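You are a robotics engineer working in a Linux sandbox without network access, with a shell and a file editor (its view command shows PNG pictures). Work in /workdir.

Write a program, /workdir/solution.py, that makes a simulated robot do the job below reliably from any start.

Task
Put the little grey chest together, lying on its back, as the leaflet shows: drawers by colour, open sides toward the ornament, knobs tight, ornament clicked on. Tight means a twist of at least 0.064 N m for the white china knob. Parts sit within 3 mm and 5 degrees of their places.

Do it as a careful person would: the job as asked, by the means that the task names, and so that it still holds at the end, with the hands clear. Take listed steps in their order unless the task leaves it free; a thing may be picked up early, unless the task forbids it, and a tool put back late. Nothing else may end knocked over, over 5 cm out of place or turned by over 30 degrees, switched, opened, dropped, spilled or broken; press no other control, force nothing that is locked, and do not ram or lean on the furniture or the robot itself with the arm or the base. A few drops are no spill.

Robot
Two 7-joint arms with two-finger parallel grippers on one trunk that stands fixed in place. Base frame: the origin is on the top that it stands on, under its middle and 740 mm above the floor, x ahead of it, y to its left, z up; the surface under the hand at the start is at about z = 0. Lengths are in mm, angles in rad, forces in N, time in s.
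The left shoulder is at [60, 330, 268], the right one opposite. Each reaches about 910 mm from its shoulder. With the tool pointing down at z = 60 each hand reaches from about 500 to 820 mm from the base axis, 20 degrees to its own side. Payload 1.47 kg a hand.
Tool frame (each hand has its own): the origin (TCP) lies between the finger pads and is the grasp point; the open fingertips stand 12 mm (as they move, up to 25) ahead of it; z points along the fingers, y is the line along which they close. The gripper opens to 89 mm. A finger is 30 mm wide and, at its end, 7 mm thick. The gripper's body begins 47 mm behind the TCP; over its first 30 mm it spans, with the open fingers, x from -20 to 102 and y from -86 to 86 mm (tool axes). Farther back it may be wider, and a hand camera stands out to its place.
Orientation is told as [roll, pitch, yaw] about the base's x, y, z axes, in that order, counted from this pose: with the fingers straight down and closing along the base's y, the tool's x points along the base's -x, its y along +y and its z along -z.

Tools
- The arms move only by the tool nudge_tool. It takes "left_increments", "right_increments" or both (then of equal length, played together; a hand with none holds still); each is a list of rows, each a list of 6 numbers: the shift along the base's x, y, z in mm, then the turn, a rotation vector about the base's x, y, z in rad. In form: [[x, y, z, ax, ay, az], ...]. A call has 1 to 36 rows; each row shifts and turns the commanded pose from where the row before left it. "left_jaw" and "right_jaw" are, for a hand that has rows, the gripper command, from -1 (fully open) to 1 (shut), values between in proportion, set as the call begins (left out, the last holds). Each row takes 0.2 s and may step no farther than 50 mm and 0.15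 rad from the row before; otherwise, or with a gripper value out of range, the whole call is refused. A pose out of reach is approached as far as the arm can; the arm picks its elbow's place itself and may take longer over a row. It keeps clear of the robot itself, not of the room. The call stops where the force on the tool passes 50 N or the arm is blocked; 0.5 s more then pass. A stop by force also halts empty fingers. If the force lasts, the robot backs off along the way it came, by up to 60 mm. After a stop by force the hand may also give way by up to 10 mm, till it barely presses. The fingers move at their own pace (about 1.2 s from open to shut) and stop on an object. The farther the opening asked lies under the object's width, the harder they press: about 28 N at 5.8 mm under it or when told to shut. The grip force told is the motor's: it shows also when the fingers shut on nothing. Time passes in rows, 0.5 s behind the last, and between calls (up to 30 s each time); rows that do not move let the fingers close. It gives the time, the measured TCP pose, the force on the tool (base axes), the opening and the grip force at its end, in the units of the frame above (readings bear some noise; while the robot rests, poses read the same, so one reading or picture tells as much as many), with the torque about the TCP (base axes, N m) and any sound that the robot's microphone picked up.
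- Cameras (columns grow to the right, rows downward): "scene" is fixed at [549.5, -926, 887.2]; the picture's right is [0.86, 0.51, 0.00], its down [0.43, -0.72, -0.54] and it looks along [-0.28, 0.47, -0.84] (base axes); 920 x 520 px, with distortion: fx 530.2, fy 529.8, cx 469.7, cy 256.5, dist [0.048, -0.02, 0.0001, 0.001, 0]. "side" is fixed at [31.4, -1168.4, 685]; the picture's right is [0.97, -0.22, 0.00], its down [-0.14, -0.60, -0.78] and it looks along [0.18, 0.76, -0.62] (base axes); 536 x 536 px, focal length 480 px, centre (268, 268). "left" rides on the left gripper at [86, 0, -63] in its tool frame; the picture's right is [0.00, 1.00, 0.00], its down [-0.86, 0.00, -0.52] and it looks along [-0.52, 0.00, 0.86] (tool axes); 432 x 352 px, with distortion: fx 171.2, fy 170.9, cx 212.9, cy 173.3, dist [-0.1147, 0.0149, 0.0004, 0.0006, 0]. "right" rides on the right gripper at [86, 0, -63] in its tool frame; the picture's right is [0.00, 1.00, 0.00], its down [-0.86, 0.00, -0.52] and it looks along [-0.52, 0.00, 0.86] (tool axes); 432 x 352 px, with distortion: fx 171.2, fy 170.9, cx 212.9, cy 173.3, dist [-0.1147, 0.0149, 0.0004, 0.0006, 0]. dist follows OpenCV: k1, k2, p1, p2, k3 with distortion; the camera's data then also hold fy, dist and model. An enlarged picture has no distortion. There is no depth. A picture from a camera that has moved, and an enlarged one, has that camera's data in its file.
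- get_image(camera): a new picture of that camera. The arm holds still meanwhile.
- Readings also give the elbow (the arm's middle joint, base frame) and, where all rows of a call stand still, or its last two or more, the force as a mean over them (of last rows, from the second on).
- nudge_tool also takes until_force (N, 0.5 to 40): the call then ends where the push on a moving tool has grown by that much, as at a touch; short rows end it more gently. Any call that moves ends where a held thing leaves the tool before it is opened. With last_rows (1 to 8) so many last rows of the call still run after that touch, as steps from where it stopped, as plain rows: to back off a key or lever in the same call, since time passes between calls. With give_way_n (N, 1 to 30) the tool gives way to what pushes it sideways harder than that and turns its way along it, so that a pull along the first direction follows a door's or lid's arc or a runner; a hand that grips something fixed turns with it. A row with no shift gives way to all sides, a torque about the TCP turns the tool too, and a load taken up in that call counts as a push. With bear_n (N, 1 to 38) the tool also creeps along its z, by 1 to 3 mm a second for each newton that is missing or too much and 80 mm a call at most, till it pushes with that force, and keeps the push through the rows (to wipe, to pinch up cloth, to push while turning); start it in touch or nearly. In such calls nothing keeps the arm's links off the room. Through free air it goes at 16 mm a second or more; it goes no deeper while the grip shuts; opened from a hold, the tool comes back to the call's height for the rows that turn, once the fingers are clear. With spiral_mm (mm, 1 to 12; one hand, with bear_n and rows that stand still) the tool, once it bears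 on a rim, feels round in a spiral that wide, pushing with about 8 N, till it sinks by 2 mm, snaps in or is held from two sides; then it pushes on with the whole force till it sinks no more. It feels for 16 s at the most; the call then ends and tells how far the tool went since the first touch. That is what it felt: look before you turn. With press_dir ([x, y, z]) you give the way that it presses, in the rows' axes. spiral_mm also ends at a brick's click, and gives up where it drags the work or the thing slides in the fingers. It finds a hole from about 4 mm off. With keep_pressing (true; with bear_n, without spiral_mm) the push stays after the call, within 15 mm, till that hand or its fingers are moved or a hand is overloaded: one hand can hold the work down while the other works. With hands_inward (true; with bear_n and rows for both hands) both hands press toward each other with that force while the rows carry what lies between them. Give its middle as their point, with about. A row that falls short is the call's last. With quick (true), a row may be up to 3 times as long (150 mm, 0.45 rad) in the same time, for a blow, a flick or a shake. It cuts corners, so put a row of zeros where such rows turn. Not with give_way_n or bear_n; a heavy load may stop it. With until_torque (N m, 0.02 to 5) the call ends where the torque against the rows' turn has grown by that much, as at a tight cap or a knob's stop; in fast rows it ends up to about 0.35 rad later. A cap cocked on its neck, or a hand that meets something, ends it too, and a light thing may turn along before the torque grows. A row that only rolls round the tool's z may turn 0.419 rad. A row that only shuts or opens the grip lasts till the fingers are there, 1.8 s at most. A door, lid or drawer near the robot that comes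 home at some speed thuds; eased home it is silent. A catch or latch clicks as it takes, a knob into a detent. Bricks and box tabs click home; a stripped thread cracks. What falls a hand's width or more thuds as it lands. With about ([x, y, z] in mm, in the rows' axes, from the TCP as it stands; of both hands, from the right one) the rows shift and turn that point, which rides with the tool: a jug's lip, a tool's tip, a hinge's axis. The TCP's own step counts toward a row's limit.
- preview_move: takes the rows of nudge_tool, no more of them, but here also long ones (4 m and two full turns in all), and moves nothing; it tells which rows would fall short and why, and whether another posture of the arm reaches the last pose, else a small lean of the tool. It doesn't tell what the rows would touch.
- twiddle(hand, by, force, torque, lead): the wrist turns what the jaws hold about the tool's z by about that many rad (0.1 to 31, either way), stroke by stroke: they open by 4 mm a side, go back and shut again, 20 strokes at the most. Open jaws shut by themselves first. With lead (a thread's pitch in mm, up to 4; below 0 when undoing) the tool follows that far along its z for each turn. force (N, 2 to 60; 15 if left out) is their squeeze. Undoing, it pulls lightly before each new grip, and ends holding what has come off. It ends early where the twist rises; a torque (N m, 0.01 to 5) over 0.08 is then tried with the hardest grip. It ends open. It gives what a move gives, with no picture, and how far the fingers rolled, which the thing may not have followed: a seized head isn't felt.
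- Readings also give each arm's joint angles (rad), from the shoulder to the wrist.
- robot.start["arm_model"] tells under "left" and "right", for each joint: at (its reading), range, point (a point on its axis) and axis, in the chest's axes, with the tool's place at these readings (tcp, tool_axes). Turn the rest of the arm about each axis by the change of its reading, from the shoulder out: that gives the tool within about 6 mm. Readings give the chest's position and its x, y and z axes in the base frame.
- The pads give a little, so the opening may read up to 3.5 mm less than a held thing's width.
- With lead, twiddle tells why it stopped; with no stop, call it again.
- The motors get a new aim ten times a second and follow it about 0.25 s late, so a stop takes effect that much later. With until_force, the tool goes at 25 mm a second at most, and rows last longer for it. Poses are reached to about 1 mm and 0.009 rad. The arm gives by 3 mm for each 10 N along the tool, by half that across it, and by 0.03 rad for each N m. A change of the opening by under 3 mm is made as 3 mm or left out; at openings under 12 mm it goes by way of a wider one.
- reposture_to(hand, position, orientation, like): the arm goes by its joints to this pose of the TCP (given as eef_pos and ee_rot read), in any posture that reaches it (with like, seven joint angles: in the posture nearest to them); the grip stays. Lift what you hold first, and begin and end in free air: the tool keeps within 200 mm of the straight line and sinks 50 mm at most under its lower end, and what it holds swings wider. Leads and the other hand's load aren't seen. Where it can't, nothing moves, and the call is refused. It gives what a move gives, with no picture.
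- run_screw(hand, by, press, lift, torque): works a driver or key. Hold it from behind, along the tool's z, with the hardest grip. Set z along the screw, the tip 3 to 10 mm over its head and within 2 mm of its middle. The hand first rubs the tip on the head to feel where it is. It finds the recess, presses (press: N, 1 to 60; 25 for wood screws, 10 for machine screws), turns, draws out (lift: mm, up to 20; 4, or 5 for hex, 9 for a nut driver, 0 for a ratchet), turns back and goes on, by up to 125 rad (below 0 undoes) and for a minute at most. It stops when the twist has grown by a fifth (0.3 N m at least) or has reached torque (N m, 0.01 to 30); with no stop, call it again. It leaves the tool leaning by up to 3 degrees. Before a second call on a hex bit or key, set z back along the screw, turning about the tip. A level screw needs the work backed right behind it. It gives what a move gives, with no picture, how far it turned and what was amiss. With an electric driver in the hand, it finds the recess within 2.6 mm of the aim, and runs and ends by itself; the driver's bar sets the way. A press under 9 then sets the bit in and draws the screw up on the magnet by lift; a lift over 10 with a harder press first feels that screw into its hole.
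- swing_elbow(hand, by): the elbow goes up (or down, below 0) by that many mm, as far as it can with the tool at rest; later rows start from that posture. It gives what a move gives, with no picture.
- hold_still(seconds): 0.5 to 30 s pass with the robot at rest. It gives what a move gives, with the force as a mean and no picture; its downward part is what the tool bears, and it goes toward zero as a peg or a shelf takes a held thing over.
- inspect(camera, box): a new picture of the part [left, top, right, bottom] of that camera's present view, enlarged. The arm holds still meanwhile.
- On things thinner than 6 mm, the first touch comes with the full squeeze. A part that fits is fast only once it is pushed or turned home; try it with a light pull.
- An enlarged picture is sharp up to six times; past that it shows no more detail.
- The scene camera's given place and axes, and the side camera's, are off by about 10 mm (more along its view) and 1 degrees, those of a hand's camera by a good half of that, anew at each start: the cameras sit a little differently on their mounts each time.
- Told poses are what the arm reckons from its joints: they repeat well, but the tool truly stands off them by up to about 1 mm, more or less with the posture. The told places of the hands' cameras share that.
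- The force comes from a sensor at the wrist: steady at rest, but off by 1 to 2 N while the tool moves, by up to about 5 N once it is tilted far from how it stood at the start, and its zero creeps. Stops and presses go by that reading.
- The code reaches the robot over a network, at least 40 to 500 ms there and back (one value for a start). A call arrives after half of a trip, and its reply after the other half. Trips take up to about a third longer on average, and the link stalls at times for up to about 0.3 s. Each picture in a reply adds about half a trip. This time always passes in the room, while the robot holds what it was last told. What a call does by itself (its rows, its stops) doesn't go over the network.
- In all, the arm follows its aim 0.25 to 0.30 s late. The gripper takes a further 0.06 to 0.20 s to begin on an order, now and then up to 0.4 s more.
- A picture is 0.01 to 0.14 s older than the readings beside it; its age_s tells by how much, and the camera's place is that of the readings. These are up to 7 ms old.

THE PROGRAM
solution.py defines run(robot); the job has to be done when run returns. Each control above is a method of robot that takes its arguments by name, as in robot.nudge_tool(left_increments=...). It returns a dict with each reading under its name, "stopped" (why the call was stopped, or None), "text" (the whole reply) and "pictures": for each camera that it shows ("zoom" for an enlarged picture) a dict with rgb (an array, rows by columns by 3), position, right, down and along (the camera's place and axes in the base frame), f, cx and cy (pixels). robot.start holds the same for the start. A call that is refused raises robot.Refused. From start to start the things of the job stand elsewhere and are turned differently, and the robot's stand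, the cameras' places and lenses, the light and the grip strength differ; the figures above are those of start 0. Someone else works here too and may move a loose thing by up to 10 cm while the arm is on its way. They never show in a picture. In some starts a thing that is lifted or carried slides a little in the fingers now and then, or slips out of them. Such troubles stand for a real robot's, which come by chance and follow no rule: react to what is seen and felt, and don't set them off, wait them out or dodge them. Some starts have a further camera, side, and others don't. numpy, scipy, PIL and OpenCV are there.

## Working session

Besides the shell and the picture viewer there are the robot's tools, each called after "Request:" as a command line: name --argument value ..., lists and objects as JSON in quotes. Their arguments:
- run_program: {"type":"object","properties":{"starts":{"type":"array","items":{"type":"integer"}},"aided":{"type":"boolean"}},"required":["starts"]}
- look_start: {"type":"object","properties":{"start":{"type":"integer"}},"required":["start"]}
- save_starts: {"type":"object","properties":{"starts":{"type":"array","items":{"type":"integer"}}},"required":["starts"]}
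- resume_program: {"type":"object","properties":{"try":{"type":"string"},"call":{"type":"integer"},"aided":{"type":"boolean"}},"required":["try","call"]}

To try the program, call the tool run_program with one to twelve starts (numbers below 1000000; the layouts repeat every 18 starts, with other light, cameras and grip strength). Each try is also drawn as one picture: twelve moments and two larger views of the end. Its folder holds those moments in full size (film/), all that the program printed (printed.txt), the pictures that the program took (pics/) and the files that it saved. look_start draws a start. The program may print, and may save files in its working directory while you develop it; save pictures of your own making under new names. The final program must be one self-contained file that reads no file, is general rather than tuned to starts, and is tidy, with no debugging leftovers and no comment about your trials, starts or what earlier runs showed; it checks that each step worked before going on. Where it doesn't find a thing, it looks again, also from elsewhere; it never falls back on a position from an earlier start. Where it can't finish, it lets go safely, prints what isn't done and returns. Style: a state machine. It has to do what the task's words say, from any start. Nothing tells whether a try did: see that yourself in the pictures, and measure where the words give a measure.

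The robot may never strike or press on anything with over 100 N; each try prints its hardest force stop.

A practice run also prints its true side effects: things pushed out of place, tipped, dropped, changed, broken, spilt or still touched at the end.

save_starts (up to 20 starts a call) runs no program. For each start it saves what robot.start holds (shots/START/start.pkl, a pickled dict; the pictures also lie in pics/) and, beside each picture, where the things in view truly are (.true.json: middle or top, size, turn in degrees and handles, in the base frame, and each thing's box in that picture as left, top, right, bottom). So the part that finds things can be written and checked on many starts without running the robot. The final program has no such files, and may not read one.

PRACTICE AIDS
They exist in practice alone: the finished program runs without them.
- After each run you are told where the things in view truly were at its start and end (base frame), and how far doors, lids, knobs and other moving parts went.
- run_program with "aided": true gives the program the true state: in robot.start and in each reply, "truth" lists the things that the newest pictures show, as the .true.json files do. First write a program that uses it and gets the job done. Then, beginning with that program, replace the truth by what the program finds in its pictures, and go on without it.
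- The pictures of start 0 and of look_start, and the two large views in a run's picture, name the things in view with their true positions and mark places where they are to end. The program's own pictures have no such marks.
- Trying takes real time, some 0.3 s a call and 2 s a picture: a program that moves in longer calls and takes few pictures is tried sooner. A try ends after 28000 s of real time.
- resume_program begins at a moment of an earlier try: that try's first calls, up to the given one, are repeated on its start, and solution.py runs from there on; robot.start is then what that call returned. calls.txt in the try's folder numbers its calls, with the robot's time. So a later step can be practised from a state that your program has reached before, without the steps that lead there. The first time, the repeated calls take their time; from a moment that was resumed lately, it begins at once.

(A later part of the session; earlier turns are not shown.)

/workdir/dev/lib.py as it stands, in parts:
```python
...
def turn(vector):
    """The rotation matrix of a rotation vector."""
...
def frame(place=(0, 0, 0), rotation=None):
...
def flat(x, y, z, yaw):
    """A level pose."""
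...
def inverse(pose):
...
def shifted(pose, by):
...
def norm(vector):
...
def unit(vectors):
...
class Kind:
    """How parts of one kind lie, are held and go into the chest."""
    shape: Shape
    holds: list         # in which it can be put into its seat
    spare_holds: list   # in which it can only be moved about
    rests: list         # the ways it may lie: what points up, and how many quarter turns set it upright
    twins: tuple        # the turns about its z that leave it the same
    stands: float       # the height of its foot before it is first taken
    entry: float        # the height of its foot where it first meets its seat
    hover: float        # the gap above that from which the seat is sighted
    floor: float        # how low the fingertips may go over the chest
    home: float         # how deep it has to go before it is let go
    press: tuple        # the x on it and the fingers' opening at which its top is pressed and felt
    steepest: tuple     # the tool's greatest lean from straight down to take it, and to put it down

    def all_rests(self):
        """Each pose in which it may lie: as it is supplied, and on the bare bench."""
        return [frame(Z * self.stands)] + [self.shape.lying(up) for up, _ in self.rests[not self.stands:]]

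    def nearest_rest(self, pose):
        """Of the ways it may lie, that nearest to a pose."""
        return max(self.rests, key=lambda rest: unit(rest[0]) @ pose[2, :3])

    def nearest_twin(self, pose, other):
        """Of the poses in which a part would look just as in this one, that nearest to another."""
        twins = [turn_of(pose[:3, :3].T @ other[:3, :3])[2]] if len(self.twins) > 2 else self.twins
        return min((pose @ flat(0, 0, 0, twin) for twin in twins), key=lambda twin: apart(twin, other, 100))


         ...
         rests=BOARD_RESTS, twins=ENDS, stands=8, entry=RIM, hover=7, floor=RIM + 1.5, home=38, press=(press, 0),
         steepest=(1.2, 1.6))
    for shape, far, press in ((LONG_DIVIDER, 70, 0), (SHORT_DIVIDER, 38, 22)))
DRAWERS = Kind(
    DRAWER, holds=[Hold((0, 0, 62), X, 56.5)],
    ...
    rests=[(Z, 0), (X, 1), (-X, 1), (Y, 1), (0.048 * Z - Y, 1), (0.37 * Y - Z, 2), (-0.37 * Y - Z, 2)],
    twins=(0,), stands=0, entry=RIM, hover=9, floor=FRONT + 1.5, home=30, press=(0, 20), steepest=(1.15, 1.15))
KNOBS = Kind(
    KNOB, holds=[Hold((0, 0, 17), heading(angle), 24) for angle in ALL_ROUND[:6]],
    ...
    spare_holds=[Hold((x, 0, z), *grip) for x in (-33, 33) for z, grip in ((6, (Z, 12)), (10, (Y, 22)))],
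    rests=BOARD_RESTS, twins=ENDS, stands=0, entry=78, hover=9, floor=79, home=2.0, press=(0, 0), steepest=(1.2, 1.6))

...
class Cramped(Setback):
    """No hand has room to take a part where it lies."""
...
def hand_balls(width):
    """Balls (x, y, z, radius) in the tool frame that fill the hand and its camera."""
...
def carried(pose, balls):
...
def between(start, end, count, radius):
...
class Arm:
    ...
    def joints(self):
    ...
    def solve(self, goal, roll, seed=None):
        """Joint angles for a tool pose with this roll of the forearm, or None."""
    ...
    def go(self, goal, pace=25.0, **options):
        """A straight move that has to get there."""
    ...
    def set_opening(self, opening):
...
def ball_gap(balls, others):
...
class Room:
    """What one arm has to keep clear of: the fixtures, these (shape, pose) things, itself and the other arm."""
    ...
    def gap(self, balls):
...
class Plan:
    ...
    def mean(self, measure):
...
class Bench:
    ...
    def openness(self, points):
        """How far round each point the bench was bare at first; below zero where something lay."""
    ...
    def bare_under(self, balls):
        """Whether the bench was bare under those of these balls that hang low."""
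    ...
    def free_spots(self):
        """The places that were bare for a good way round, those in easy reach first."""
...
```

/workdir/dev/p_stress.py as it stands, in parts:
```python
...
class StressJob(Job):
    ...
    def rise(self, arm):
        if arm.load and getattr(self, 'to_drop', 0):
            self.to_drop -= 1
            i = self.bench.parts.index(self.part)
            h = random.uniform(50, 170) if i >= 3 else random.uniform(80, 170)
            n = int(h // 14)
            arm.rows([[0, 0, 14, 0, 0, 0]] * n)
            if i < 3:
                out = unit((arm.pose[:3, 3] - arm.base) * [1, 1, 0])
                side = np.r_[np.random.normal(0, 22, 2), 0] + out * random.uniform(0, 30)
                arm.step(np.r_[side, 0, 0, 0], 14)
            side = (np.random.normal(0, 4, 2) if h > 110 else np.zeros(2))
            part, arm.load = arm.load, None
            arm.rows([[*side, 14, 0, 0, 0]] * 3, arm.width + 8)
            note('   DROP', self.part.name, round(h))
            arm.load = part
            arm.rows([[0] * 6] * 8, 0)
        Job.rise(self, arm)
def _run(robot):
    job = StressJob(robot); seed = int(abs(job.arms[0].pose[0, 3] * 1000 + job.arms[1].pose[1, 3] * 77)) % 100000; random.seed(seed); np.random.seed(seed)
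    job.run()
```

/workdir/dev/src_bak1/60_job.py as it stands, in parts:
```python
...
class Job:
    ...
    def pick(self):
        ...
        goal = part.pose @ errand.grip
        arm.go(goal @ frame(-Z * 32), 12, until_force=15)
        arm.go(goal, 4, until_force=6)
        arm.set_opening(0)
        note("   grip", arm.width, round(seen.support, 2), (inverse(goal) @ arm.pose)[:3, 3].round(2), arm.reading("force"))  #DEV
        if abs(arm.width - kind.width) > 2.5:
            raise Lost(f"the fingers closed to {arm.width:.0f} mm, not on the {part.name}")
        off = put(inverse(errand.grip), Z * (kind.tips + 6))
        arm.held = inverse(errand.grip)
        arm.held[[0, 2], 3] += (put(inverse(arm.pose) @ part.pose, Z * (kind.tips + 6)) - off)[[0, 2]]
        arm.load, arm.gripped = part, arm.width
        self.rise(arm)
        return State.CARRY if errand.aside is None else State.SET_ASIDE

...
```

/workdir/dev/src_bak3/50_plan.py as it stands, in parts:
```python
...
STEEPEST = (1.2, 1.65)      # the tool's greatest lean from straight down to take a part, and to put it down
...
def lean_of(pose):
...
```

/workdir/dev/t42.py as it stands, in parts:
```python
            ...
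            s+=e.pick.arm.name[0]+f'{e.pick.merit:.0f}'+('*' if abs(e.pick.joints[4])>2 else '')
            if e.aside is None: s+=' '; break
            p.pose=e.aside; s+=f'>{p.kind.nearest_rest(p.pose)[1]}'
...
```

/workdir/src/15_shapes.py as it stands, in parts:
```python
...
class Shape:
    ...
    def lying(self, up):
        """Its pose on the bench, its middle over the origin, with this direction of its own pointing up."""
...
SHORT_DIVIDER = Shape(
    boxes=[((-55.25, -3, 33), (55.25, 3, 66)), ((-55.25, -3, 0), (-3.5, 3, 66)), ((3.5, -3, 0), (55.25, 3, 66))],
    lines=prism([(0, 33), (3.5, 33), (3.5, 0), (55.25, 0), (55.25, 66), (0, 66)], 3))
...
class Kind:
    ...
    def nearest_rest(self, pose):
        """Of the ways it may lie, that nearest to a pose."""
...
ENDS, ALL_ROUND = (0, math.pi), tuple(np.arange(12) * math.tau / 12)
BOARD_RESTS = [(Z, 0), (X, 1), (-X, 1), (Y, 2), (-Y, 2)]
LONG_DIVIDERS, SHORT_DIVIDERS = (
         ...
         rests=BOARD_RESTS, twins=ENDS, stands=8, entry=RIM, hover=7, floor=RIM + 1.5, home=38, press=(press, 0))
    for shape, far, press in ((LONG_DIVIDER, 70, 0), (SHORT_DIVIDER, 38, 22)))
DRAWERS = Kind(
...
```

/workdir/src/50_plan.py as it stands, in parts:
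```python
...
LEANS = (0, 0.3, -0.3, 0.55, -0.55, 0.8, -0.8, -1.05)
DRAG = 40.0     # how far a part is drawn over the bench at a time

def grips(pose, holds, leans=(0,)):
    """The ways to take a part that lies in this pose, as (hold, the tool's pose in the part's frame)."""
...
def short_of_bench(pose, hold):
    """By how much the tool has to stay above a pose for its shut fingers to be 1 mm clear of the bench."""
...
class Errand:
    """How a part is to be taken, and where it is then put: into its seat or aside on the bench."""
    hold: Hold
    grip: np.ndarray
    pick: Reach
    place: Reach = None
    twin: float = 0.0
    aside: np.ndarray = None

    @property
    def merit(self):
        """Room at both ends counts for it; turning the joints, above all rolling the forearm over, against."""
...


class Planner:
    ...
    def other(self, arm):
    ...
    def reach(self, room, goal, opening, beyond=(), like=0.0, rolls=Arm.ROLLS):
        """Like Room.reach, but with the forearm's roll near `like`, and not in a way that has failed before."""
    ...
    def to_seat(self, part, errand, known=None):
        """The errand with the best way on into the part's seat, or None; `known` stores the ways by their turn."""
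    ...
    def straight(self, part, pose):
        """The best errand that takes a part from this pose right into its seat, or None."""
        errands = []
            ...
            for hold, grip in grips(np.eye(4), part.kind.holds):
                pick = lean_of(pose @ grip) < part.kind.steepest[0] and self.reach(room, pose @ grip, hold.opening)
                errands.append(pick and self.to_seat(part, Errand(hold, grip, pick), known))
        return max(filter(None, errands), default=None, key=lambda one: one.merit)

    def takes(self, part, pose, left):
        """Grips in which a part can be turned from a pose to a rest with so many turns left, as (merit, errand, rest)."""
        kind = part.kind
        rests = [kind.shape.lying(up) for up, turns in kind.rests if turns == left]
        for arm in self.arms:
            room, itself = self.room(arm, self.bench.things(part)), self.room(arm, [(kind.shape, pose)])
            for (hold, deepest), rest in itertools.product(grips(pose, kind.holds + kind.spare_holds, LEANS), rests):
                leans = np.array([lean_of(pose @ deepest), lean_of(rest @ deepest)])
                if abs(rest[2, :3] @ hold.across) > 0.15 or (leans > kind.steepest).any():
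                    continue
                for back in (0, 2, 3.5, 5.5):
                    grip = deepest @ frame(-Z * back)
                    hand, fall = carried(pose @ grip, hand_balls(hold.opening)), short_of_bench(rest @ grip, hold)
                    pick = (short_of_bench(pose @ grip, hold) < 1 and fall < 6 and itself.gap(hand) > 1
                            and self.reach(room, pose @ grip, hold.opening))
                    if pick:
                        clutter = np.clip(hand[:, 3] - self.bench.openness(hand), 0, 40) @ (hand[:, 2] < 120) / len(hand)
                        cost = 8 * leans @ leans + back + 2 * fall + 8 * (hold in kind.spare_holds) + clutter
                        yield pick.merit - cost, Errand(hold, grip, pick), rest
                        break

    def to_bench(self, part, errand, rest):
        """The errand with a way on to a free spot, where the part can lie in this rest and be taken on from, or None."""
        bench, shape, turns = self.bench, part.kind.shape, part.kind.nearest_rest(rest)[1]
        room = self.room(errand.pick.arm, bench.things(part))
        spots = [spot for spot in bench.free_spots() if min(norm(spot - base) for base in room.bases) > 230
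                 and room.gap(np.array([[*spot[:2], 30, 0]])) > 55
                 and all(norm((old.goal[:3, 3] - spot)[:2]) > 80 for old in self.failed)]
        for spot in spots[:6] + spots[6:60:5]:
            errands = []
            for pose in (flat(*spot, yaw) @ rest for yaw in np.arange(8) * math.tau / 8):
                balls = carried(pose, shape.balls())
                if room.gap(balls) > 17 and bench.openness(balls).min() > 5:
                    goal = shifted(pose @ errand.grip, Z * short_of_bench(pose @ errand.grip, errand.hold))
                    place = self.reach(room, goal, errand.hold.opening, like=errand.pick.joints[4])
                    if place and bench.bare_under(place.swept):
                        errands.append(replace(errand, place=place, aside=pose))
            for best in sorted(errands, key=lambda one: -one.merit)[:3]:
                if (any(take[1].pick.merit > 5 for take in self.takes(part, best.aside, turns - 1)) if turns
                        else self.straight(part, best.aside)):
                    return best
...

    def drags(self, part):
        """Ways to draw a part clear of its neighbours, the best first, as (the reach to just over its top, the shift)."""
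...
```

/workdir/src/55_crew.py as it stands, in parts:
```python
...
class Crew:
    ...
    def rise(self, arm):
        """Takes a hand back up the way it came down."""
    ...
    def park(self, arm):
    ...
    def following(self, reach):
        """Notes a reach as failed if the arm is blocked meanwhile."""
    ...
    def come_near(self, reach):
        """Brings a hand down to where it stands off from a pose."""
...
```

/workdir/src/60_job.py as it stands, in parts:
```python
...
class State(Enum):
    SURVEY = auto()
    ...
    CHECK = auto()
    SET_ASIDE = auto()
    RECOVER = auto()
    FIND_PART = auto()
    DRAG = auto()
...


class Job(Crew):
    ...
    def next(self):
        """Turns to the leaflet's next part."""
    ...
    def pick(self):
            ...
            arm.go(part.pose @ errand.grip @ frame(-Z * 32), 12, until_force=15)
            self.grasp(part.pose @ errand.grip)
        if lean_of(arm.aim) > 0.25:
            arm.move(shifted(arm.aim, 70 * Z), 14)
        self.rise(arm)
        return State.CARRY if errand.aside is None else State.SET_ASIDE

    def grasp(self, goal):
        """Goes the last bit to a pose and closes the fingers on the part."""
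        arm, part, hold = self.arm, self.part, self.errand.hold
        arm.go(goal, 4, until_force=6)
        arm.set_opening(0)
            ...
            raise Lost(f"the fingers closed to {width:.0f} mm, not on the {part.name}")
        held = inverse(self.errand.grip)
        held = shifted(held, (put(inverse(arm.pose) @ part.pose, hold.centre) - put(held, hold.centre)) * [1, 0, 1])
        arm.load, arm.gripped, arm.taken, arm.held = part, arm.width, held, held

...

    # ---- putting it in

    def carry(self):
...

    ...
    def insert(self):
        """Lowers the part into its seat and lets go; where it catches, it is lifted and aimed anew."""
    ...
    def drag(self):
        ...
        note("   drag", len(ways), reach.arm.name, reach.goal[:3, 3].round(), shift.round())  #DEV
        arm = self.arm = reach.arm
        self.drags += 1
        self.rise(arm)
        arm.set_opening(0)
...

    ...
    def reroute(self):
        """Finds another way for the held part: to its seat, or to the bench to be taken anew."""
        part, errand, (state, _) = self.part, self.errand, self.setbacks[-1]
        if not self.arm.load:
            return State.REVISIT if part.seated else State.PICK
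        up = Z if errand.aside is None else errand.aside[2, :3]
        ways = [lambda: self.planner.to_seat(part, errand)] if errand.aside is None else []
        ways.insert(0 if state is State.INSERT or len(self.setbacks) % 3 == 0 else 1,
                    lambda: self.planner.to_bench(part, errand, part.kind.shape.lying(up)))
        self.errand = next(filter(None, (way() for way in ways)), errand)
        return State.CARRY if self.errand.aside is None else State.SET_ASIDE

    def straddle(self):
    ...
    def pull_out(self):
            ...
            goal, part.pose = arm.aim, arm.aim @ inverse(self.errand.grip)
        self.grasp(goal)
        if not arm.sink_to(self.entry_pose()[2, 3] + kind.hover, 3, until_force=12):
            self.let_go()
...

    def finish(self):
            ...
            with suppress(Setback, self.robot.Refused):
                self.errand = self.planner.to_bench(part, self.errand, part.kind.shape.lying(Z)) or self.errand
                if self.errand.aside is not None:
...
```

```bash
cd /workdir && cat > /tmp/e3.py <<'EOF'
from dev.ed import *
sub('15_shapes.py','''    steepest: tuple     # the tool's greatest lean from straight down to take it, and to put it down
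''','',''',
         steepest=(1.2, 1.6))
''',')\n',', steepest=(1.15, 1.15))\nKNOBS',')\nKNOBS',''',
    steepest=(1.15, 1.15))''',')',', steepest=(1.2, 1.6))',')',
'BOARD_RESTS = [(Z, 0), (X, 1), (-X, 1), (Y, 2), (-Y, 2)]','BOARD_RESTS = [(Z, 0), (Y, 1), (-Y, 1)]',
'(SHORT_DIVIDER, 38, 22)','(SHORT_DIVIDER, 44, 22)')
sub('50_plan.py','DRAG = 40.0     # how','''STEEPEST = 1.15     # the tool's greatest lean from straight down at the bench
MEETINGS = [((x, 0, 330), pitch) for x in (300, 380, 220) for pitch in (0, 0.6, -0.6)]    # for passing a part on
DRAG = 40.0         # how''',
'''    """How a part is to be taken, and where it is then put: into its seat or aside on the bench."""
    hold: Hold
    grip: np.ndarray
    pick: Reach
    place: Reach = None
    twin: float = 0.0
    aside: np.ndarray = None
''','''    """How a part is to be taken, and where it then goes: into its seat, aside on the bench or to the other hand."""
    hold: Hold
    grip: np.ndarray
    pick: Reach
    rest: np.ndarray            # how the part can be laid on the bench in this grip
    place: Reach = None
    twin: float = 0.0           # its turn in the seat
    aside: np.ndarray = None    # its pose on the bench
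    onward: "Errand" = None     # what the other hand does with it
''',
'''pick = lean_of(pose @ grip) < part.kind.steepest[0] and self.reach(room, pose @ grip, hold.opening)
                errands.append(pick and self.to_seat(part, Errand(hold, grip, pick), known))''',
'''pick = lean_of(pose @ grip) < STEEPEST and self.reach(room, pose @ grip, hold.opening)
                errands.append(pick and self.to_seat(part, Errand(hold, grip, pick, np.eye(4)), known))''')
between('50_plan.py','    def takes(self','    def drags(self','''    def takes(self, part, pose, left):
        """Ways to take a part from a pose and lay it in a rest with so many turns left, the best first."""
        kind, found = part.kind, []
        rests = [kind.shape.lying(up) for up, turns in kind.rests if turns == left]
        for arm in self.arms:
            room, itself = self.room(arm, self.bench.things(part)), self.room(arm, [(kind.shape, pose)])
            for (hold, deepest), rest in itertools.product(grips(pose, kind.holds + kind.spare_holds, LEANS), rests):
                leans = np.array([lean_of(pose @ deepest), lean_of(rest @ deepest)])
                if abs(rest[2, :3] @ hold.across) > 0.15 or leans.max() > STEEPEST:
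                    continue
                for back in (0, 2, 3.5, 5.5):
                    grip = deepest @ frame(-Z * back)
                    hand, fall = carried(pose @ grip, hand_balls(hold.opening)), short_of_bench(rest @ grip, hold)
                    pick = (short_of_bench(pose @ grip, hold) < 1 and fall < 6 and itself.gap(hand) > 1
                            and self.reach(room, pose @ grip, hold.opening))
                    if pick:
                        clutter = np.mean(np.clip(hand[:, 3] - self.bench.openness(hand), 0, 40) * (hand[:, 2] < 120))
                        cost = 8 * leans @ leans + back + 2 * fall + 8 * (hold in kind.spare_holds) + clutter
                        found.append((cost - pick.merit, Errand(hold, grip, pick, rest)))
                        break
        return [errand for _, errand in sorted(found, key=lambda one: one[0])]

    def to_bench(self, part, errand):
        """The errand with a way on to a free spot, from which the part can be taken further, or None."""
        bench, room = self.bench, self.room(errand.pick.arm, self.bench.things(part))
        spots = [spot for spot in bench.free_spots() if min(norm(spot - base) for base in room.bases) > 230
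                 and room.gap(np.array([[*spot[:2], 30, 0]])) > 55
                 and all(norm((old.goal[:3, 3] - spot)[:2]) > 80 for old in self.failed)]
        for spot in spots[:6] + spots[6:60:5]:
            errands = []
            for pose in (flat(*spot, yaw) @ errand.rest for yaw in np.arange(8) * math.tau / 8):
                balls = carried(pose, part.kind.shape.balls())
                if room.gap(balls) > 17 and bench.openness(balls).min() > 5:
                    goal = shifted(pose @ errand.grip, Z * short_of_bench(pose @ errand.grip, errand.hold))
                    place = self.reach(room, goal, errand.hold.opening, like=errand.pick.joints[4])
                    if place and bench.bare_under(place.swept):
                        errands.append(replace(errand, place=place, aside=pose, onward=None))
            for best in sorted(errands, key=lambda one: -one.merit)[:3]:
                if self.leads_on(part, best.aside):
                    return best
        return None

    def leads_on(self, part, pose):
        """Whether a part that lies in this pose can be brought nearer to its seat."""
        turns = part.kind.nearest_rest(pose)[1]
        if not turns:
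            return bool(self.straight(part, pose))
        return (any(errand.pick.merit > 5 for errand in self.takes(part, pose, turns - 1))
                or bool(self.detour(part, pose, turns, self.to_other_hand)))

    def to_other_hand(self, part, errand):
        """The errand with a way on to where the other hand can take the part over the right way round, or None."""
        giver, things, errands = errand.pick.arm, self.bench.things(part), []
        giving = carried(errand.grip, hand_balls(errand.hold.opening))
        for hold, grip in grips(np.eye(4), part.kind.holds):
            if ball_gap(giving, carried(grip, hand_balls(hold.opening))) < 12:
                continue
            across = unit((errand.grip - grip)[:3, 2])
            down = unit((errand.grip + grip)[:3, 2] + 0.01 * grip[:3, 0])
            level = Rotation.align_vectors([-giver.side * Y, -Z], [across, down])[0].as_matrix()
            for spot, pitch in MEETINGS:
                pose = frame(spot, turn(Y * pitch) @ level) @ frame(-part.kind.shape.middle)
                place = self.reach(self.room(giver, things), pose @ errand.grip, errand.hold.opening,
                                   like=errand.pick.joints[4])
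                waiting = place and giver.solve(place.goal, place.joints[4], place.joints)
                if waiting is not None:
                    pick = self.reach(Room(self.other(giver), giver, waiting, things, self.bench.chest),
                                      pose @ grip, hold.opening)
                    errands += [replace(errand, place=place, onward=Errand(hold, grip, pick, np.eye(4)))] if pick else []
        for best in sorted(errands, key=lambda one: -one.merit - one.onward.pick.merit)[:2]:
            onward = self.to_seat(part, best.onward) or self.to_bench(part, best.onward)
            if onward:
                return replace(best, onward=onward)
        return None

    def detour(self, part, pose, left, way):
        """The best errand that takes a part from a pose and on by this way, with so many turns left, or None."""
        return next(filter(None, (way(part, errand) for errand in self.takes(part, pose, left)[:8])), None)

    def errand(self, part):
        """How to take a part to its seat or, failing that, as near to upright in the open as it can be brought."""
        errand, turns = self.straight(part, part.pose), max(part.kind.nearest_rest(part.pose)[1], 1)
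        ways = [(0, self.to_bench), (turns, self.to_other_hand), (1, self.to_bench), (2, self.to_bench)]
        for left, way in ways[:None if not errand else 1 if errand.pick.merit < 5 else 0]:
            detour = self.detour(part, part.pose, left, way)
            if detour and (not errand or detour.pick.merit > errand.pick.merit + 15):
                return detour
        if not errand:
            self.failed.clear()
            raise Cramped(f"no hand has room to take the {part.name}")
        return errand

''')
sub('55_crew.py','''        arm = reach.arm
        self.park(self.planner.other(arm))
''','''        arm, other = reach.arm, self.planner.other(reach.arm)
        if not other.load:
            self.park(other)
''')
sub('60_job.py','''    SET_ASIDE = auto()
''','''    SET_ASIDE = auto()
    HAND_OVER = auto()
''','''            self.grasp(part.pose @ errand.grip)
        self.rise(arm)
        return State.CARRY if errand.aside is None else State.SET_ASIDE
''','''            self.grasp(errand, part.pose @ errand.grip)
        self.rise(arm)
        return self.delivery()

    def delivery(self):
        """The state that follows once the part is in the fingers."""
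        if self.errand.onward:
            return State.HAND_OVER
        return State.CARRY if self.errand.aside is None else State.SET_ASIDE
''','''    def grasp(self, goal):
        """Goes the last bit to a pose and closes the fingers on the part."""
        arm, part, hold = self.arm, self.part, self.errand.hold
''','''    def grasp(self, errand, goal):
        """Goes the last bit to a pose and closes the fingers on the part."""
        arm, part, hold = errand.pick.arm, self.part, errand.hold
''','held = inverse(self.errand.grip)\n        held = shifted','held = inverse(errand.grip)\n        held = shifted',
'''    # ---- putting it in
''','''    def hand_over(self):
        """Holds the part out between the arms, where the other hand takes it the right way round."""
        giver, part, errand = self.arm, self.part, self.errand
        taker, onward = errand.onward.pick.arm, errand.onward
        self.come_near(errand.place)
        with self.following(errand.place):
            giver.go(errand.place.goal)
            part.pose = giver.pose @ giver.held
            taker.set_opening(onward.hold.opening)
            self.come_near(onward.pick)
            giver.set_opening(0)
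            taker.go(part.pose @ onward.grip @ frame(-Z * 32), 12, until_force=10)
            self.grasp(onward, part.pose @ onward.grip)
        giver.load, self.arm, self.errand = None, taker, onward
        giver.set_opening(errand.hold.opening)
        self.rise(giver)
        return self.delivery()

    # ---- putting it in
''',
'''        up = Z if errand.aside is None else errand.aside[2, :3]
        ways = [lambda: self.planner.to_seat(part, errand)] if errand.aside is None else []
        ways.insert(0 if state is State.INSERT or len(self.setbacks) % 3 == 0 else 1,
                    lambda: self.planner.to_bench(part, errand, part.kind.shape.lying(up)))
        self.errand = next(filter(None, (way() for way in ways)), errand)
        return State.CARRY if self.errand.aside is None else State.SET_ASIDE
''','''        ways = [planner.to_other_hand if errand.onward else planner.to_seat] if errand.aside is None else []
        ways.insert(0 if state is State.INSERT or len(self.setbacks) % 3 == 0 else 1, planner.to_bench)
        self.errand = next(filter(None, (way(part, errand) for way in ways)), errand)
        return self.delivery()
''','part, errand, (state, _) = self.part, self.errand, self.setbacks[-1]','part, errand, planner, (state, _) = self.part, self.errand, self.planner, self.setbacks[-1]',
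'"""Finds another way for the held part: to its seat, or to the bench to be taken anew."""','"""Finds another way for the held part: on to where it was bound, or to the bench to be taken anew."""',
'        self.grasp(goal)\n','        self.grasp(self.errand, goal)\n',
'self.planner.to_bench(part, self.errand, part.kind.shape.lying(Z))','self.planner.to_bench(part, self.errand)')
EOF
python /tmp/e3.py; python dev/build.py lib; cd dev; python - <<'EOF'
s=open('t42.py').read()
s=s.replace("""            if e.aside is None: s+=' '; break""","""            if e.onward: s+=f'H{e.place.merit:.0f}/{e.onward.pick.merit:.0f}'; e=e.onward
            if e.aside is None: s+=' '; break""")
open('t42.py','w').write(s)
EOF
(timeout 560 python t42.py 0 board > /tmp/a.txt 2>&1 & timeout 560 python t42.py 1 board > /tmp/b.txt 2>&1; wait); cat /tmp/a.txt /tmp/b.txt
```

```text
2124 lines
18 | ou NONE[482, -682]d5 | fl r19H28/28>0r28 | le r19>0r28 | fl r25H28/19>0r28 | fl r28H28/19>0r28  t7
20 | ou NONE[492, -28]d5 | fl NONE[385, 83]d6 | le l11H28/20 | fl l21H28/19 | fl r3H28/19  t10
22 | ou NONE[474, -538]d5 | fl r28H28/28 | le r12>0r28 | fl r-2H28/19 | fl r16H28/19  t7
24 | ou NONE[494, -660]d5 | fl r26H28/28>0r20 | le r20>0r14 | fl NONE[304, -687]d8 | fl r28H28/19>0r20  t6
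26 | ou NONE[438, -434]d5 | fl | le r12>0l28 | fl r28H28/19 | fl r28H28/19  t5
28 | ou NONE[449, -208]d5 | fl NONE[369, -120]d2 | le r19>0l28 | fl l21H28/19 | fl l28H28/19  t7
32 | ou l1H28/28 | fl l28H28/28 | le l18>0r28 | fl l28H28/19 | fl l28H28/19  t6
34 | ou NONE[453, -598]d5 | fl NONE[335, -442]d8 | le r9*>0r28 | fl r22H28/19 | fl r28H28/19>0r28  t7
19 | ou l-1H28/28 | fl l18H28/28 | le l15>0l28 | fl l18H28/19 | fl l18H28/19  t6
21 | ou NONE[453, -65]d5 | fl l28H28/28 | le l20>0r28 | fl l16H28/19 | fl l28H28/19  t10
23 | ou NONE[491, -211]d5 | fl r28H28/28 | le r7*>1r19H28/19 | fl r28H28/19 | fl r5H28/19  t14
25 | ou NONE[478, -161]d5 | fl r-13H28/28 | le r21>0l28 | fl r16H28/19 | fl r-4H28/19  t9
27 | ou r-3H28/28 | fl r19H28/28 | le l15>0r28 | fl r-11H28/19 | fl r28H28/19  t7
29 | ou r-5H28/28 | fl r-13H28/28 | le r22>0l28 | fl l11H28/19 | fl l26H28/19  t7
31 | ou r-2H28/28 | fl r10H28/28 | le r6*>0l28 | fl r14H28/19 | fl r10H28/19  t7
33 | ou r-2H28/28 | fl r28H28/28 | le l17>0l28 | fl r25H28/19 | fl r28H28/19  t6
35 | ou NONE[481, -228]d5 | fl r19H28/28 | le r21>0r28 | fl NONE[425, -118]d8 | fl r27H28/19  t8
```

```bash
cd /workdir && python - <<'EOF'
s=open('dev/p_stress.py').read()
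s=s.replace("""                side = np.r_[np.random.normal(0, 22, 2), 0] + out * random.uniform(0, 30)
""","""                side = np.r_[np.random.normal(0, 22, 2), 0] + out * random.uniform(0, 30)
                if random.random() < 0.6:
                    to = unit((self.bench.chest[:3, 3] * [0, 0.6, 0] + [150, 0, 0] - arm.pose[:3, 3]) * [1, 1, 0])
                    side = side + to * random.uniform(60, 130)
""")
s=s.replace("def _run(robot):\n","_print = print\ndef print(*a, **k):\n    if k or str(a[0]).startswith(('Not done', 'Trace', 'real', 'The chest')): _print(*a, **k)\ndef _run(robot):\n")
open('dev/p_stress.py','w').write(s)
EOF
python dev/build.py dev dev/p_stress.py
```

```text
2217 lines
```

Request:
run_program --starts '[1,2,4,8,10,11,14,15]' --aided true

```text
start 1: the program ran to its end; ended at 3438 s after 1509 calls; force stops 0; side effects: none; picture: runs/025_start1/film.png
truly, at the start (base frame, mm): little grey chest middle [296.0, 204.0, 39.0], turned -84.0 degrees; long divider middle [447.0, -2.0, 41.0], turned -72.0 degrees; short divider middle [371.0, -27.0, 41.0], turned -72.0 degrees; short divider middle [409.0, -15.0, 41.0], turned -72.0 degrees; small pink drawer middle [442.0, 444.0, 40.0], turned -110.0 degrees; small yellow drawer middle [209.0, 439.0, 40.0], turned -24.0 degrees; small green drawer middle [311.0, 519.0, 40.0], turned -94.0 degrees; small teal drawer middle [383.0, 565.0, 40.0], turned -175.0 degrees; small blue drawer middle [175.0, 532.0, 40.0], turned 6.0 degrees; small purple drawer middle [360.0, 415.0, 40.0], turned -69.0 degrees; white china knob middle [94.0, 217.0, 13.0], turned -6.0 degrees; white china knob middle [47.0, 109.0, 13.0], turned 45.0 degrees; white china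 knob middle [260.0, -131.0, 13.0], turned 138.0 degrees; white china knob middle [251.0, 40.0, 13.0], turned -95.0 degrees; white china knob middle [195.0, 51.0, 13.0], turned -119.0 degrees; white china knob middle [262.0, -26.0, 13.0], turned 14.0 degrees
truly, at the end (base frame, mm): little grey chest middle [296.0, 204.0, 39.0], turned -84.0 degrees; long divider middle [289.0, 203.0, 38.0], turned 96.0 degrees; short divider middle [286.0, 235.0, 38.0], turned -174.0 degrees; short divider middle [292.0, 172.0, 38.0], turned 6.0 degrees; small pink drawer middle [311.0, 270.0, 45.0], turned -84.0 degrees; small yellow drawer middle [317.0, 207.0, 45.0], turned -84.0 degrees; small green drawer middle [324.0, 143.0, 45.0], turned -84.0 degrees; small teal drawer middle [255.0, 264.0, 45.0], turned -84.0 degrees; small blue drawer middle [262.0, 201.0, 45.0], turned -84.0 degrees; small purple drawer middle [268.0, 137.0, 45.0], turned -84.0 degrees; white china knob middle [94.0, 217.0, 13.0], turned -6.0 degrees; white china knob middle [47.0, 109.0, 13.0], turned 45.0 degrees; white china knob middle [260.0, -131.0, 13.0], turned 138.0 degrees; white china knob middle [251.0, 40.0, 13.0], turned -95.0 degrees; white china knob middle [195.0, 51.0, 13.0], turned -119.0 degrees; white china knob middle [262.0, -26.0, 13.0], turned 14.0 degrees
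Not done: green drawer's knob, yellow drawer's knob, pink drawer's knob, purple drawer's knob, blue drawer's knob, teal drawer's knob, ornament
real time 3162 calls 1509

start 2: the program ran to its end; ended at 2634 s after 1291 calls; force stops 1, the hardest at 50 N; side effects: none; picture: runs/025_start2/film.png
truly, at the start (base frame, mm): little grey chest middle [288.0, 216.0, 39.0], turned 0.0 degrees; long divider middle [465.0, -21.0, 41.0], turned -101.0 degrees; short divider middle [387.0, -6.0, 41.0], turned -101.0 degrees; short divider middle [426.0, -14.0, 41.0], turned -101.0 degrees; small pink drawer middle [457.0, 410.0, 40.0], turned 30.0 degrees; small yellow drawer middle [139.0, 470.0, 40.0], turned -20.0 degrees; small green drawer middle [349.0, 522.0, 40.0], turned 33.0 degrees; small teal drawer middle [514.0, 507.0, 40.0], turned -15.0 degrees; small blue drawer middle [249.0, 533.0, 40.0], turned -107.0 degrees; small purple drawer middle [350.0, 369.0, 40.0], turned -30.0 degrees; white china knob middle [188.0, 2.0, 13.0], turned -124.0 degrees; white china knob middle [135.0, -19.0, 13.0], turned -145.0 degrees; white china knob middle [298.0, -102.0, 13.0], turned -24.0 degrees; white china knob middle [207.0, 66.0, 13.0], turned -165.0 degrees; white china knob middle [310.0, -26.0, 13.0], turned -98.0 degrees; white china knob middle [269.0, 33.0, 13.0], turned 170.0 degrees
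truly, at the end (base frame, mm): little grey chest middle [288.0, 216.0, 39.0], turned 0.0 degrees; long divider middle [289.0, 209.0, 38.0], turned 0.0 degrees; short divider middle [320.0, 209.0, 38.0], turned 90.0 degrees; short divider middle [256.0, 209.0, 38.0], turned -90.0 degrees; small pink drawer middle [225.0, 237.0, 45.0], turned 1.0 degrees; small yellow drawer middle [288.0, 237.0, 45.0], turned 0.0 degrees; small green drawer middle [352.0, 238.0, 45.0], turned 0.0 degrees; small teal drawer middle [629.0, 484.0, 24.0], turned 116.0 degrees; small blue drawer middle [288.0, 181.0, 45.0], turned 0.0 degrees; small purple drawer middle [352.0, 182.0, 45.0], turned 0.0 degrees; white china knob middle [188.0, 2.0, 13.0], turned -124.0 degrees; white china knob middle [135.0, -19.0, 13.0], turned -145.0 degrees; white china knob middle [298.0, -102.0, 13.0], turned -24.0 degrees; white china knob middle [207.0, 66.0, 13.0], turned -165.0 degrees; white china knob middle [310.0, -26.0, 13.0], turned -98.0 degrees; white china knob middle [269.0, 33.0, 13.0], turned 170.0 degrees
Not done: teal drawer, green drawer's knob, yellow drawer's knob, pink drawer's knob, purple drawer's knob, blue drawer's knob, teal drawer's knob, ornament
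real time 2578 calls 1291

start 4: the program ran to its end; ended at 1600 s after 737 calls; force stops 0; side effects: none; picture: runs/025_start4/film.png
truly, at the start (base frame, mm): little grey chest middle [329.0, -251.0, 39.0], turned -90.0 degrees; long divider middle [447.0, -540.0, 41.0], turned -85.0 degrees; short divider middle [367.0, -547.0, 41.0], turned -85.0 degrees; short divider middle [407.0, -544.0, 41.0], turned -85.0 degrees; small pink drawer middle [431.0, -93.0, 40.0], turned 88.0 degrees; small yellow drawer middle [113.0, -218.0, 40.0], turned -45.0 degrees; small green drawer middle [208.0, -57.0, 40.0], turned -102.0 degrees; small teal drawer middle [331.0, 43.0, 40.0], turned 128.0 degrees; small blue drawer middle [109.0, -84.0, 40.0], turned 71.0 degrees; small purple drawer middle [345.0, -40.0, 40.0], turned -86.0 degrees; white china knob middle [185.0, -365.0, 13.0], turned 172.0 degrees; white china knob middle [115.0, -511.0, 13.0], turned 10.0 degrees; white china knob middle [162.0, -558.0, 13.0], turned 99.0 degrees; white china knob middle [302.0, -396.0, 13.0], turned 131.0 degrees; white china knob middle [218.0, -493.0, 13.0], turned -85.0 degrees; white china knob middle [307.0, -611.0, 13.0], turned -28.0 degrees
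truly, at the end (base frame, mm): little grey chest middle [329.0, -251.0, 39.0], turned -90.0 degrees; long divider middle [323.0, -251.0, 38.0], turned -90.0 degrees; short divider middle [323.0, -219.0, 38.0], turned -180.0 degrees; short divider middle [322.0, -284.0, 38.0], turned 0.0 degrees; small pink drawer middle [351.0, -188.0, 45.0], turned -90.0 degrees; small yellow drawer middle [351.0, -252.0, 45.0], turned -90.0 degrees; small green drawer middle [350.0, -316.0, 45.0], turned -90.0 degrees; small teal drawer middle [296.0, -187.0, 45.0], turned -90.0 degrees; small blue drawer middle [295.0, -251.0, 45.0], turned -90.0 degrees; small purple drawer middle [295.0, -315.0, 45.0], turned -90.0 degrees; white china knob middle [185.0, -365.0, 13.0], turned 172.0 degrees; white china knob middle [115.0, -511.0, 13.0], turned 10.0 degrees; white china knob middle [162.0, -558.0, 13.0], turned 99.0 degrees; white china knob middle [302.0, -396.0, 13.0], turned 131.0 degrees; white china knob middle [218.0, -493.0, 13.0], turned -85.0 degrees; white china knob middle [307.0, -611.0, 13.0], turned -28.0 degrees
Not done: green drawer's knob, yellow drawer's knob, pink drawer's knob, purple drawer's knob, blue drawer's knob, teal drawer's knob, ornament
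real time 1595 calls 737

start 8: the program ran to its end; ended at 1677 s after 604 calls; force stops 0; side effects: none; picture: runs/025_start8/film.png
truly, at the start (base frame, mm): little grey chest middle [323.0, -251.0, 39.0], turned -176.0 degrees; long divider middle [415.0, -448.0, 41.0], turned -56.0 degrees; short divider middle [348.0, -492.0, 41.0], turned -56.0 degrees; short divider middle [382.0, -470.0, 41.0], turned -56.0 degrees; small pink drawer middle [417.0, -104.0, 40.0], turned -69.0 degrees; small yellow drawer middle [84.0, -163.0, 40.0], turned -133.0 degrees; small green drawer middle [198.0, -76.0, 40.0], turned 107.0 degrees; small teal drawer middle [301.0, 44.0, 40.0], turned -92.0 degrees; small blue drawer middle [165.0, 37.0, 40.0], turned -11.0 degrees; small purple drawer middle [307.0, -92.0, 40.0], turned -107.0 degrees; white china knob middle [166.0, -451.0, 13.0], turned -136.0 degrees; white china knob middle [131.0, -536.0, 13.0], turned 53.0 degrees; white china knob middle [200.0, -651.0, 13.0], turned 177.0 degrees; white china knob middle [151.0, -385.0, 13.0], turned -2.0 degrees; white china knob middle [272.0, -402.0, 13.0], turned -77.0 degrees; white china knob middle [251.0, -536.0, 13.0], turned -92.0 degrees
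truly, at the end (base frame, mm): little grey chest middle [323.0, -251.0, 39.0], turned -176.0 degrees; long divider middle [426.0, -429.0, 19.0], turned -55.0 degrees; short divider middle [339.0, -497.0, 41.0], turned -55.0 degrees; short divider middle [372.0, -474.0, 41.0], turned -55.0 degrees; small pink drawer middle [417.0, -104.0, 40.0], turned -69.0 degrees; small yellow drawer middle [84.0, -163.0, 40.0], turned -133.0 degrees; small green drawer middle [198.0, -76.0, 40.0], turned 107.0 degrees; small teal drawer middle [301.0, 44.0, 40.0], turned -92.0 degrees; small blue drawer middle [165.0, 37.0, 40.0], turned -11.0 degrees; small purple drawer middle [307.0, -92.0, 40.0], turned -107.0 degrees; white china knob middle [166.0, -451.0, 13.0], turned -136.0 degrees; white china knob middle [131.0, -536.0, 13.0], turned 53.0 degrees; white china knob middle [200.0, -651.0, 13.0], turned 177.0 degrees; white china knob middle [151.0, -385.0, 13.0], turned -2.0 degrees; white china knob middle [272.0, -402.0, 13.0], turned -77.0 degrees; white china knob middle [251.0, -536.0, 13.0], turned -92.0 degrees
Not done: long divider, right short divider, left short divider, green drawer, yellow drawer, pink drawer, purple drawer, blue drawer, teal drawer, green drawer's knob, yellow drawer's knob, pink drawer's knob, purple drawer's knob, blue drawer's knob, teal drawer's knob, ornament
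real time 1654 calls 604

start 10: the program ran to its end; ended at 2532 s after 1125 calls; force stops 1, the hardest at 50 N; side effects: none; picture: runs/025_start10/film.png
truly, at the start (base frame, mm): little grey chest middle [318.0, 32.0, 39.0], turned -89.0 degrees; long divider middle [423.0, -205.0, 41.0], turned -96.0 degrees; short divider middle [344.0, -197.0, 41.0], turned -96.0 degrees; short divider middle [384.0, -201.0, 41.0], turned -96.0 degrees; small pink drawer middle [428.0, 203.0, 40.0], turned -84.0 degrees; small yellow drawer middle [121.0, 143.0, 40.0], turned -125.0 degrees; small green drawer middle [382.0, 346.0, 40.0], turned -40.0 degrees; small teal drawer middle [533.0, 303.0, 40.0], turned -11.0 degrees; small blue drawer middle [293.0, 302.0, 40.0], turned 157.0 degrees; small purple drawer middle [325.0, 217.0, 40.0], turned -157.0 degrees; white china knob middle [90.0, -46.0, 13.0], turned -140.0 degrees; white china knob middle [34.0, -112.0, 13.0], turned -1.0 degrees; white china knob middle [226.0, -281.0, 13.0], turned -146.0 degrees; white china knob middle [181.0, -59.0, 13.0], turned 103.0 degrees; white china knob middle [182.0, -130.0, 13.0], turned 87.0 degrees; white china knob middle [373.0, -312.0, 13.0], turned -17.0 degrees
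truly, at the end (base frame, mm): little grey chest middle [318.0, 32.0, 39.0], turned -89.0 degrees; long divider middle [311.0, 32.0, 38.0], turned 91.0 degrees; short divider middle [375.0, -191.0, 17.0], turned -99.0 degrees; short divider middle [311.0, 0.0, 38.0], turned 1.0 degrees; small pink drawer middle [428.0, 203.0, 40.0], turned -84.0 degrees; small yellow drawer middle [121.0, 143.0, 40.0], turned -125.0 degrees; small green drawer middle [382.0, 346.0, 40.0], turned -40.0 degrees; small teal drawer middle [533.0, 303.0, 40.0], turned -11.0 degrees; small blue drawer middle [293.0, 302.0, 40.0], turned 157.0 degrees; small purple drawer middle [325.0, 217.0, 40.0], turned -157.0 degrees; white china knob middle [90.0, -46.0, 13.0], turned -140.0 degrees; white china knob middle [34.0, -112.0, 13.0], turned -1.0 degrees; white china knob middle [226.0, -281.0, 13.0], turned -146.0 degrees; white china knob middle [181.0, -59.0, 13.0], turned 103.0 degrees; white china knob middle [182.0, -130.0, 13.0], turned 87.0 degrees; white china knob middle [373.0, -312.0, 13.0], turned -17.0 degrees
Not done: left short divider, green drawer, yellow drawer, pink drawer, purple drawer, blue drawer, teal drawer, green drawer's knob, yellow drawer's knob, pink drawer's knob, purple drawer's knob, blue drawer's knob, teal drawer's knob, ornament
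real time 2373 calls 1125

start 11: the program ran to its end; ended at 1689 s after 817 calls; force stops 0; side effects: none; picture: runs/025_start11/film.png
truly, at the start (base frame, mm): little grey chest middle [320.0, 79.0, 39.0], turned 178.0 degrees; long divider middle [425.0, -235.0, 41.0], turned -90.0 degrees; short divider middle [345.0, -235.0, 41.0], turned -90.0 degrees; short divider middle [385.0, -235.0, 41.0], turned -90.0 degrees; small pink drawer middle [447.0, 225.0, 40.0], turned -153.0 degrees; small yellow drawer middle [147.0, 208.0, 40.0], turned -123.0 degrees; small green drawer middle [346.0, 309.0, 40.0], turned 96.0 degrees; small teal drawer middle [456.0, 364.0, 40.0], turned -155.0 degrees; small blue drawer middle [227.0, 303.0, 40.0], turned 127.0 degrees; small purple drawer middle [279.0, 214.0, 40.0], turned -88.0 degrees; white china knob middle [192.0, -175.0, 13.0], turned -141.0 degrees; white china knob middle [181.0, -244.0, 13.0], turned -103.0 degrees; white china knob middle [222.0, -323.0, 13.0], turned -145.0 degrees; white china knob middle [195.0, -120.0, 13.0], turned -135.0 degrees; white china knob middle [365.0, -105.0, 13.0], turned -156.0 degrees; white china knob middle [341.0, -380.0, 13.0], turned -166.0 degrees
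truly, at the end (base frame, mm): little grey chest middle [320.0, 79.0, 39.0], turned 178.0 degrees; long divider middle [320.0, 86.0, 38.0], turned -2.0 degrees; short divider middle [352.0, 85.0, 38.0], turned -92.0 degrees; short divider middle [288.0, 87.0, 38.0], turned 88.0 degrees; small pink drawer middle [383.0, 57.0, 45.0], turned 178.0 degrees; small yellow drawer middle [319.0, 59.0, 45.0], turned 178.0 degrees; small green drawer middle [256.0, 60.0, 45.0], turned 178.0 degrees; small teal drawer middle [384.0, 111.0, 45.0], turned 178.0 degrees; small blue drawer middle [321.0, 114.0, 45.0], turned 178.0 degrees; small purple drawer middle [257.0, 116.0, 45.0], turned 178.0 degrees; white china knob middle [192.0, -175.0, 13.0], turned -141.0 degrees; white china knob middle [181.0, -244.0, 13.0], turned -103.0 degrees; white china knob middle [222.0, -323.0, 13.0], turned -145.0 degrees; white china knob middle [195.0, -120.0, 13.0], turned -135.0 degrees; white china knob middle [362.0, -93.0, 13.0], turned -155.0 degrees; white china knob middle [341.0, -380.0, 13.0], turned -166.0 degrees
Not done: green drawer's knob, yellow drawer's knob, pink drawer's knob, purple drawer's knob, blue drawer's knob, teal drawer's knob, ornament
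real time 1651 calls 817

start 14: the program ran to its end; ended at 2239 s after 1035 calls; force stops 0; side effects: none; picture: runs/025_start14/film.png
truly, at the start (base frame, mm): little grey chest middle [335.0, 218.0, 39.0], turned -92.0 degrees; long divider middle [422.0, -6.0, 41.0], turned -82.0 degrees; short divider middle [343.0, -18.0, 41.0], turned -82.0 degrees; short divider middle [382.0, -12.0, 41.0], turned -82.0 degrees; small pink drawer middle [416.0, 387.0, 40.0], turned 46.0 degrees; small yellow drawer middle [221.0, 418.0, 40.0], turned 105.0 degrees; small green drawer middle [322.0, 505.0, 40.0], turned -118.0 degrees; small teal drawer middle [449.0, 507.0, 40.0], turned -99.0 degrees; small blue drawer middle [125.0, 417.0, 40.0], turned 144.0 degrees; small purple drawer middle [327.0, 385.0, 40.0], turned -79.0 degrees; white china knob middle [183.0, 141.0, 13.0], turned 73.0 degrees; white china knob middle [135.0, 1.0, 13.0], turned 145.0 degrees; white china knob middle [285.0, -122.0, 13.0], turned -66.0 degrees; white china knob middle [283.0, 68.0, 13.0], turned -95.0 degrees; white china knob middle [212.0, 88.0, 13.0], turned -85.0 degrees; white china knob middle [200.0, -45.0, 13.0], turned -64.0 degrees
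truly, at the end (base frame, mm): little grey chest middle [335.0, 218.0, 39.0], turned -92.0 degrees; long divider middle [328.0, 218.0, 38.0], turned -92.0 degrees; short divider middle [329.0, 250.0, 38.0], turned -2.0 degrees; short divider middle [327.0, 186.0, 38.0], turned -1.0 degrees; small pink drawer middle [358.0, 281.0, 45.0], turned -91.0 degrees; small yellow drawer middle [356.0, 217.0, 45.0], turned -92.0 degrees; small green drawer middle [354.0, 154.0, 45.0], turned -92.0 degrees; small teal drawer middle [303.0, 283.0, 45.0], turned -92.0 degrees; small blue drawer middle [301.0, 219.0, 45.0], turned -92.0 degrees; small purple drawer middle [298.0, 155.0, 45.0], turned -92.0 degrees; white china knob middle [183.0, 141.0, 13.0], turned 73.0 degrees; white china knob middle [135.0, 1.0, 13.0], turned 145.0 degrees; white china knob middle [285.0, -122.0, 13.0], turned -66.0 degrees; white china knob middle [281.0, 69.0, 13.0], turned -100.0 degrees; white china knob middle [212.0, 88.0, 13.0], turned -85.0 degrees; white china knob middle [200.0, -45.0, 13.0], turned -64.0 degrees
Not done: green drawer's knob, yellow drawer's knob, pink drawer's knob, purple drawer's knob, blue drawer's knob, teal drawer's knob, ornament
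real time 2027 calls 1035

start 15: the program ran to its end; ended at 1265 s after 650 calls; force stops 0; side effects: none; picture: runs/025_start15/film.png
truly, at the start (base frame, mm): little grey chest middle [306.0, -59.0, 39.0], turned 4.0 degrees; long divider middle [425.0, -373.0, 41.0], turned -89.0 degrees; short divider middle [345.0, -374.0, 41.0], turned -89.0 degrees; short divider middle [385.0, -373.0, 41.0], turned -89.0 degrees; small pink drawer middle [376.0, 131.0, 40.0], turned -81.0 degrees; small yellow drawer middle [135.0, 26.0, 40.0], turned -64.0 degrees; small green drawer middle [270.0, 224.0, 40.0], turned -13.0 degrees; small teal drawer middle [524.0, 227.0, 40.0], turned -40.0 degrees; small blue drawer middle [93.0, 170.0, 40.0], turned 161.0 degrees; small purple drawer middle [240.0, 116.0, 40.0], turned 51.0 degrees; white china knob middle [155.0, -145.0, 13.0], turned -49.0 degrees; white china knob middle [221.0, -274.0, 13.0], turned 97.0 degrees; white china knob middle [218.0, -331.0, 13.0], turned 155.0 degrees; white china knob middle [303.0, -185.0, 13.0], turned 55.0 degrees; white china knob middle [263.0, -256.0, 13.0], turned 84.0 degrees; white china knob middle [228.0, -380.0, 13.0], turned -116.0 degrees
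truly, at the end (base frame, mm): little grey chest middle [306.0, -59.0, 39.0], turned 4.0 degrees; long divider middle [307.0, -66.0, 38.0], turned 4.0 degrees; short divider middle [275.0, -67.0, 38.0], turned -86.0 degrees; short divider middle [339.0, -63.0, 38.0], turned -86.0 degrees; small pink drawer middle [242.0, -42.0, 45.0], turned 4.0 degrees; small yellow drawer middle [305.0, -37.0, 45.0], turned 4.0 degrees; small green drawer middle [369.0, -33.0, 45.0], turned 3.0 degrees; small teal drawer middle [245.0, -98.0, 45.0], turned 3.0 degrees; small blue drawer middle [309.0, -94.0, 45.0], turned 3.0 degrees; small purple drawer middle [372.0, -90.0, 45.0], turned 3.0 degrees; white china knob middle [155.0, -145.0, 13.0], turned -49.0 degrees; white china knob middle [221.0, -274.0, 13.0], turned 97.0 degrees; white china knob middle [218.0, -331.0, 13.0], turned 155.0 degrees; white china knob middle [303.0, -185.0, 13.0], turned 55.0 degrees; white china knob middle [263.0, -256.0, 13.0], turned 84.0 degrees; white china knob middle [228.0, -380.0, 13.0], turned -116.0 degrees
Not done: green drawer's knob, yellow drawer's knob, pink drawer's knob, purple drawer's knob, blue drawer's knob, teal drawer's knob, ornament
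real time 1284 calls 650
```

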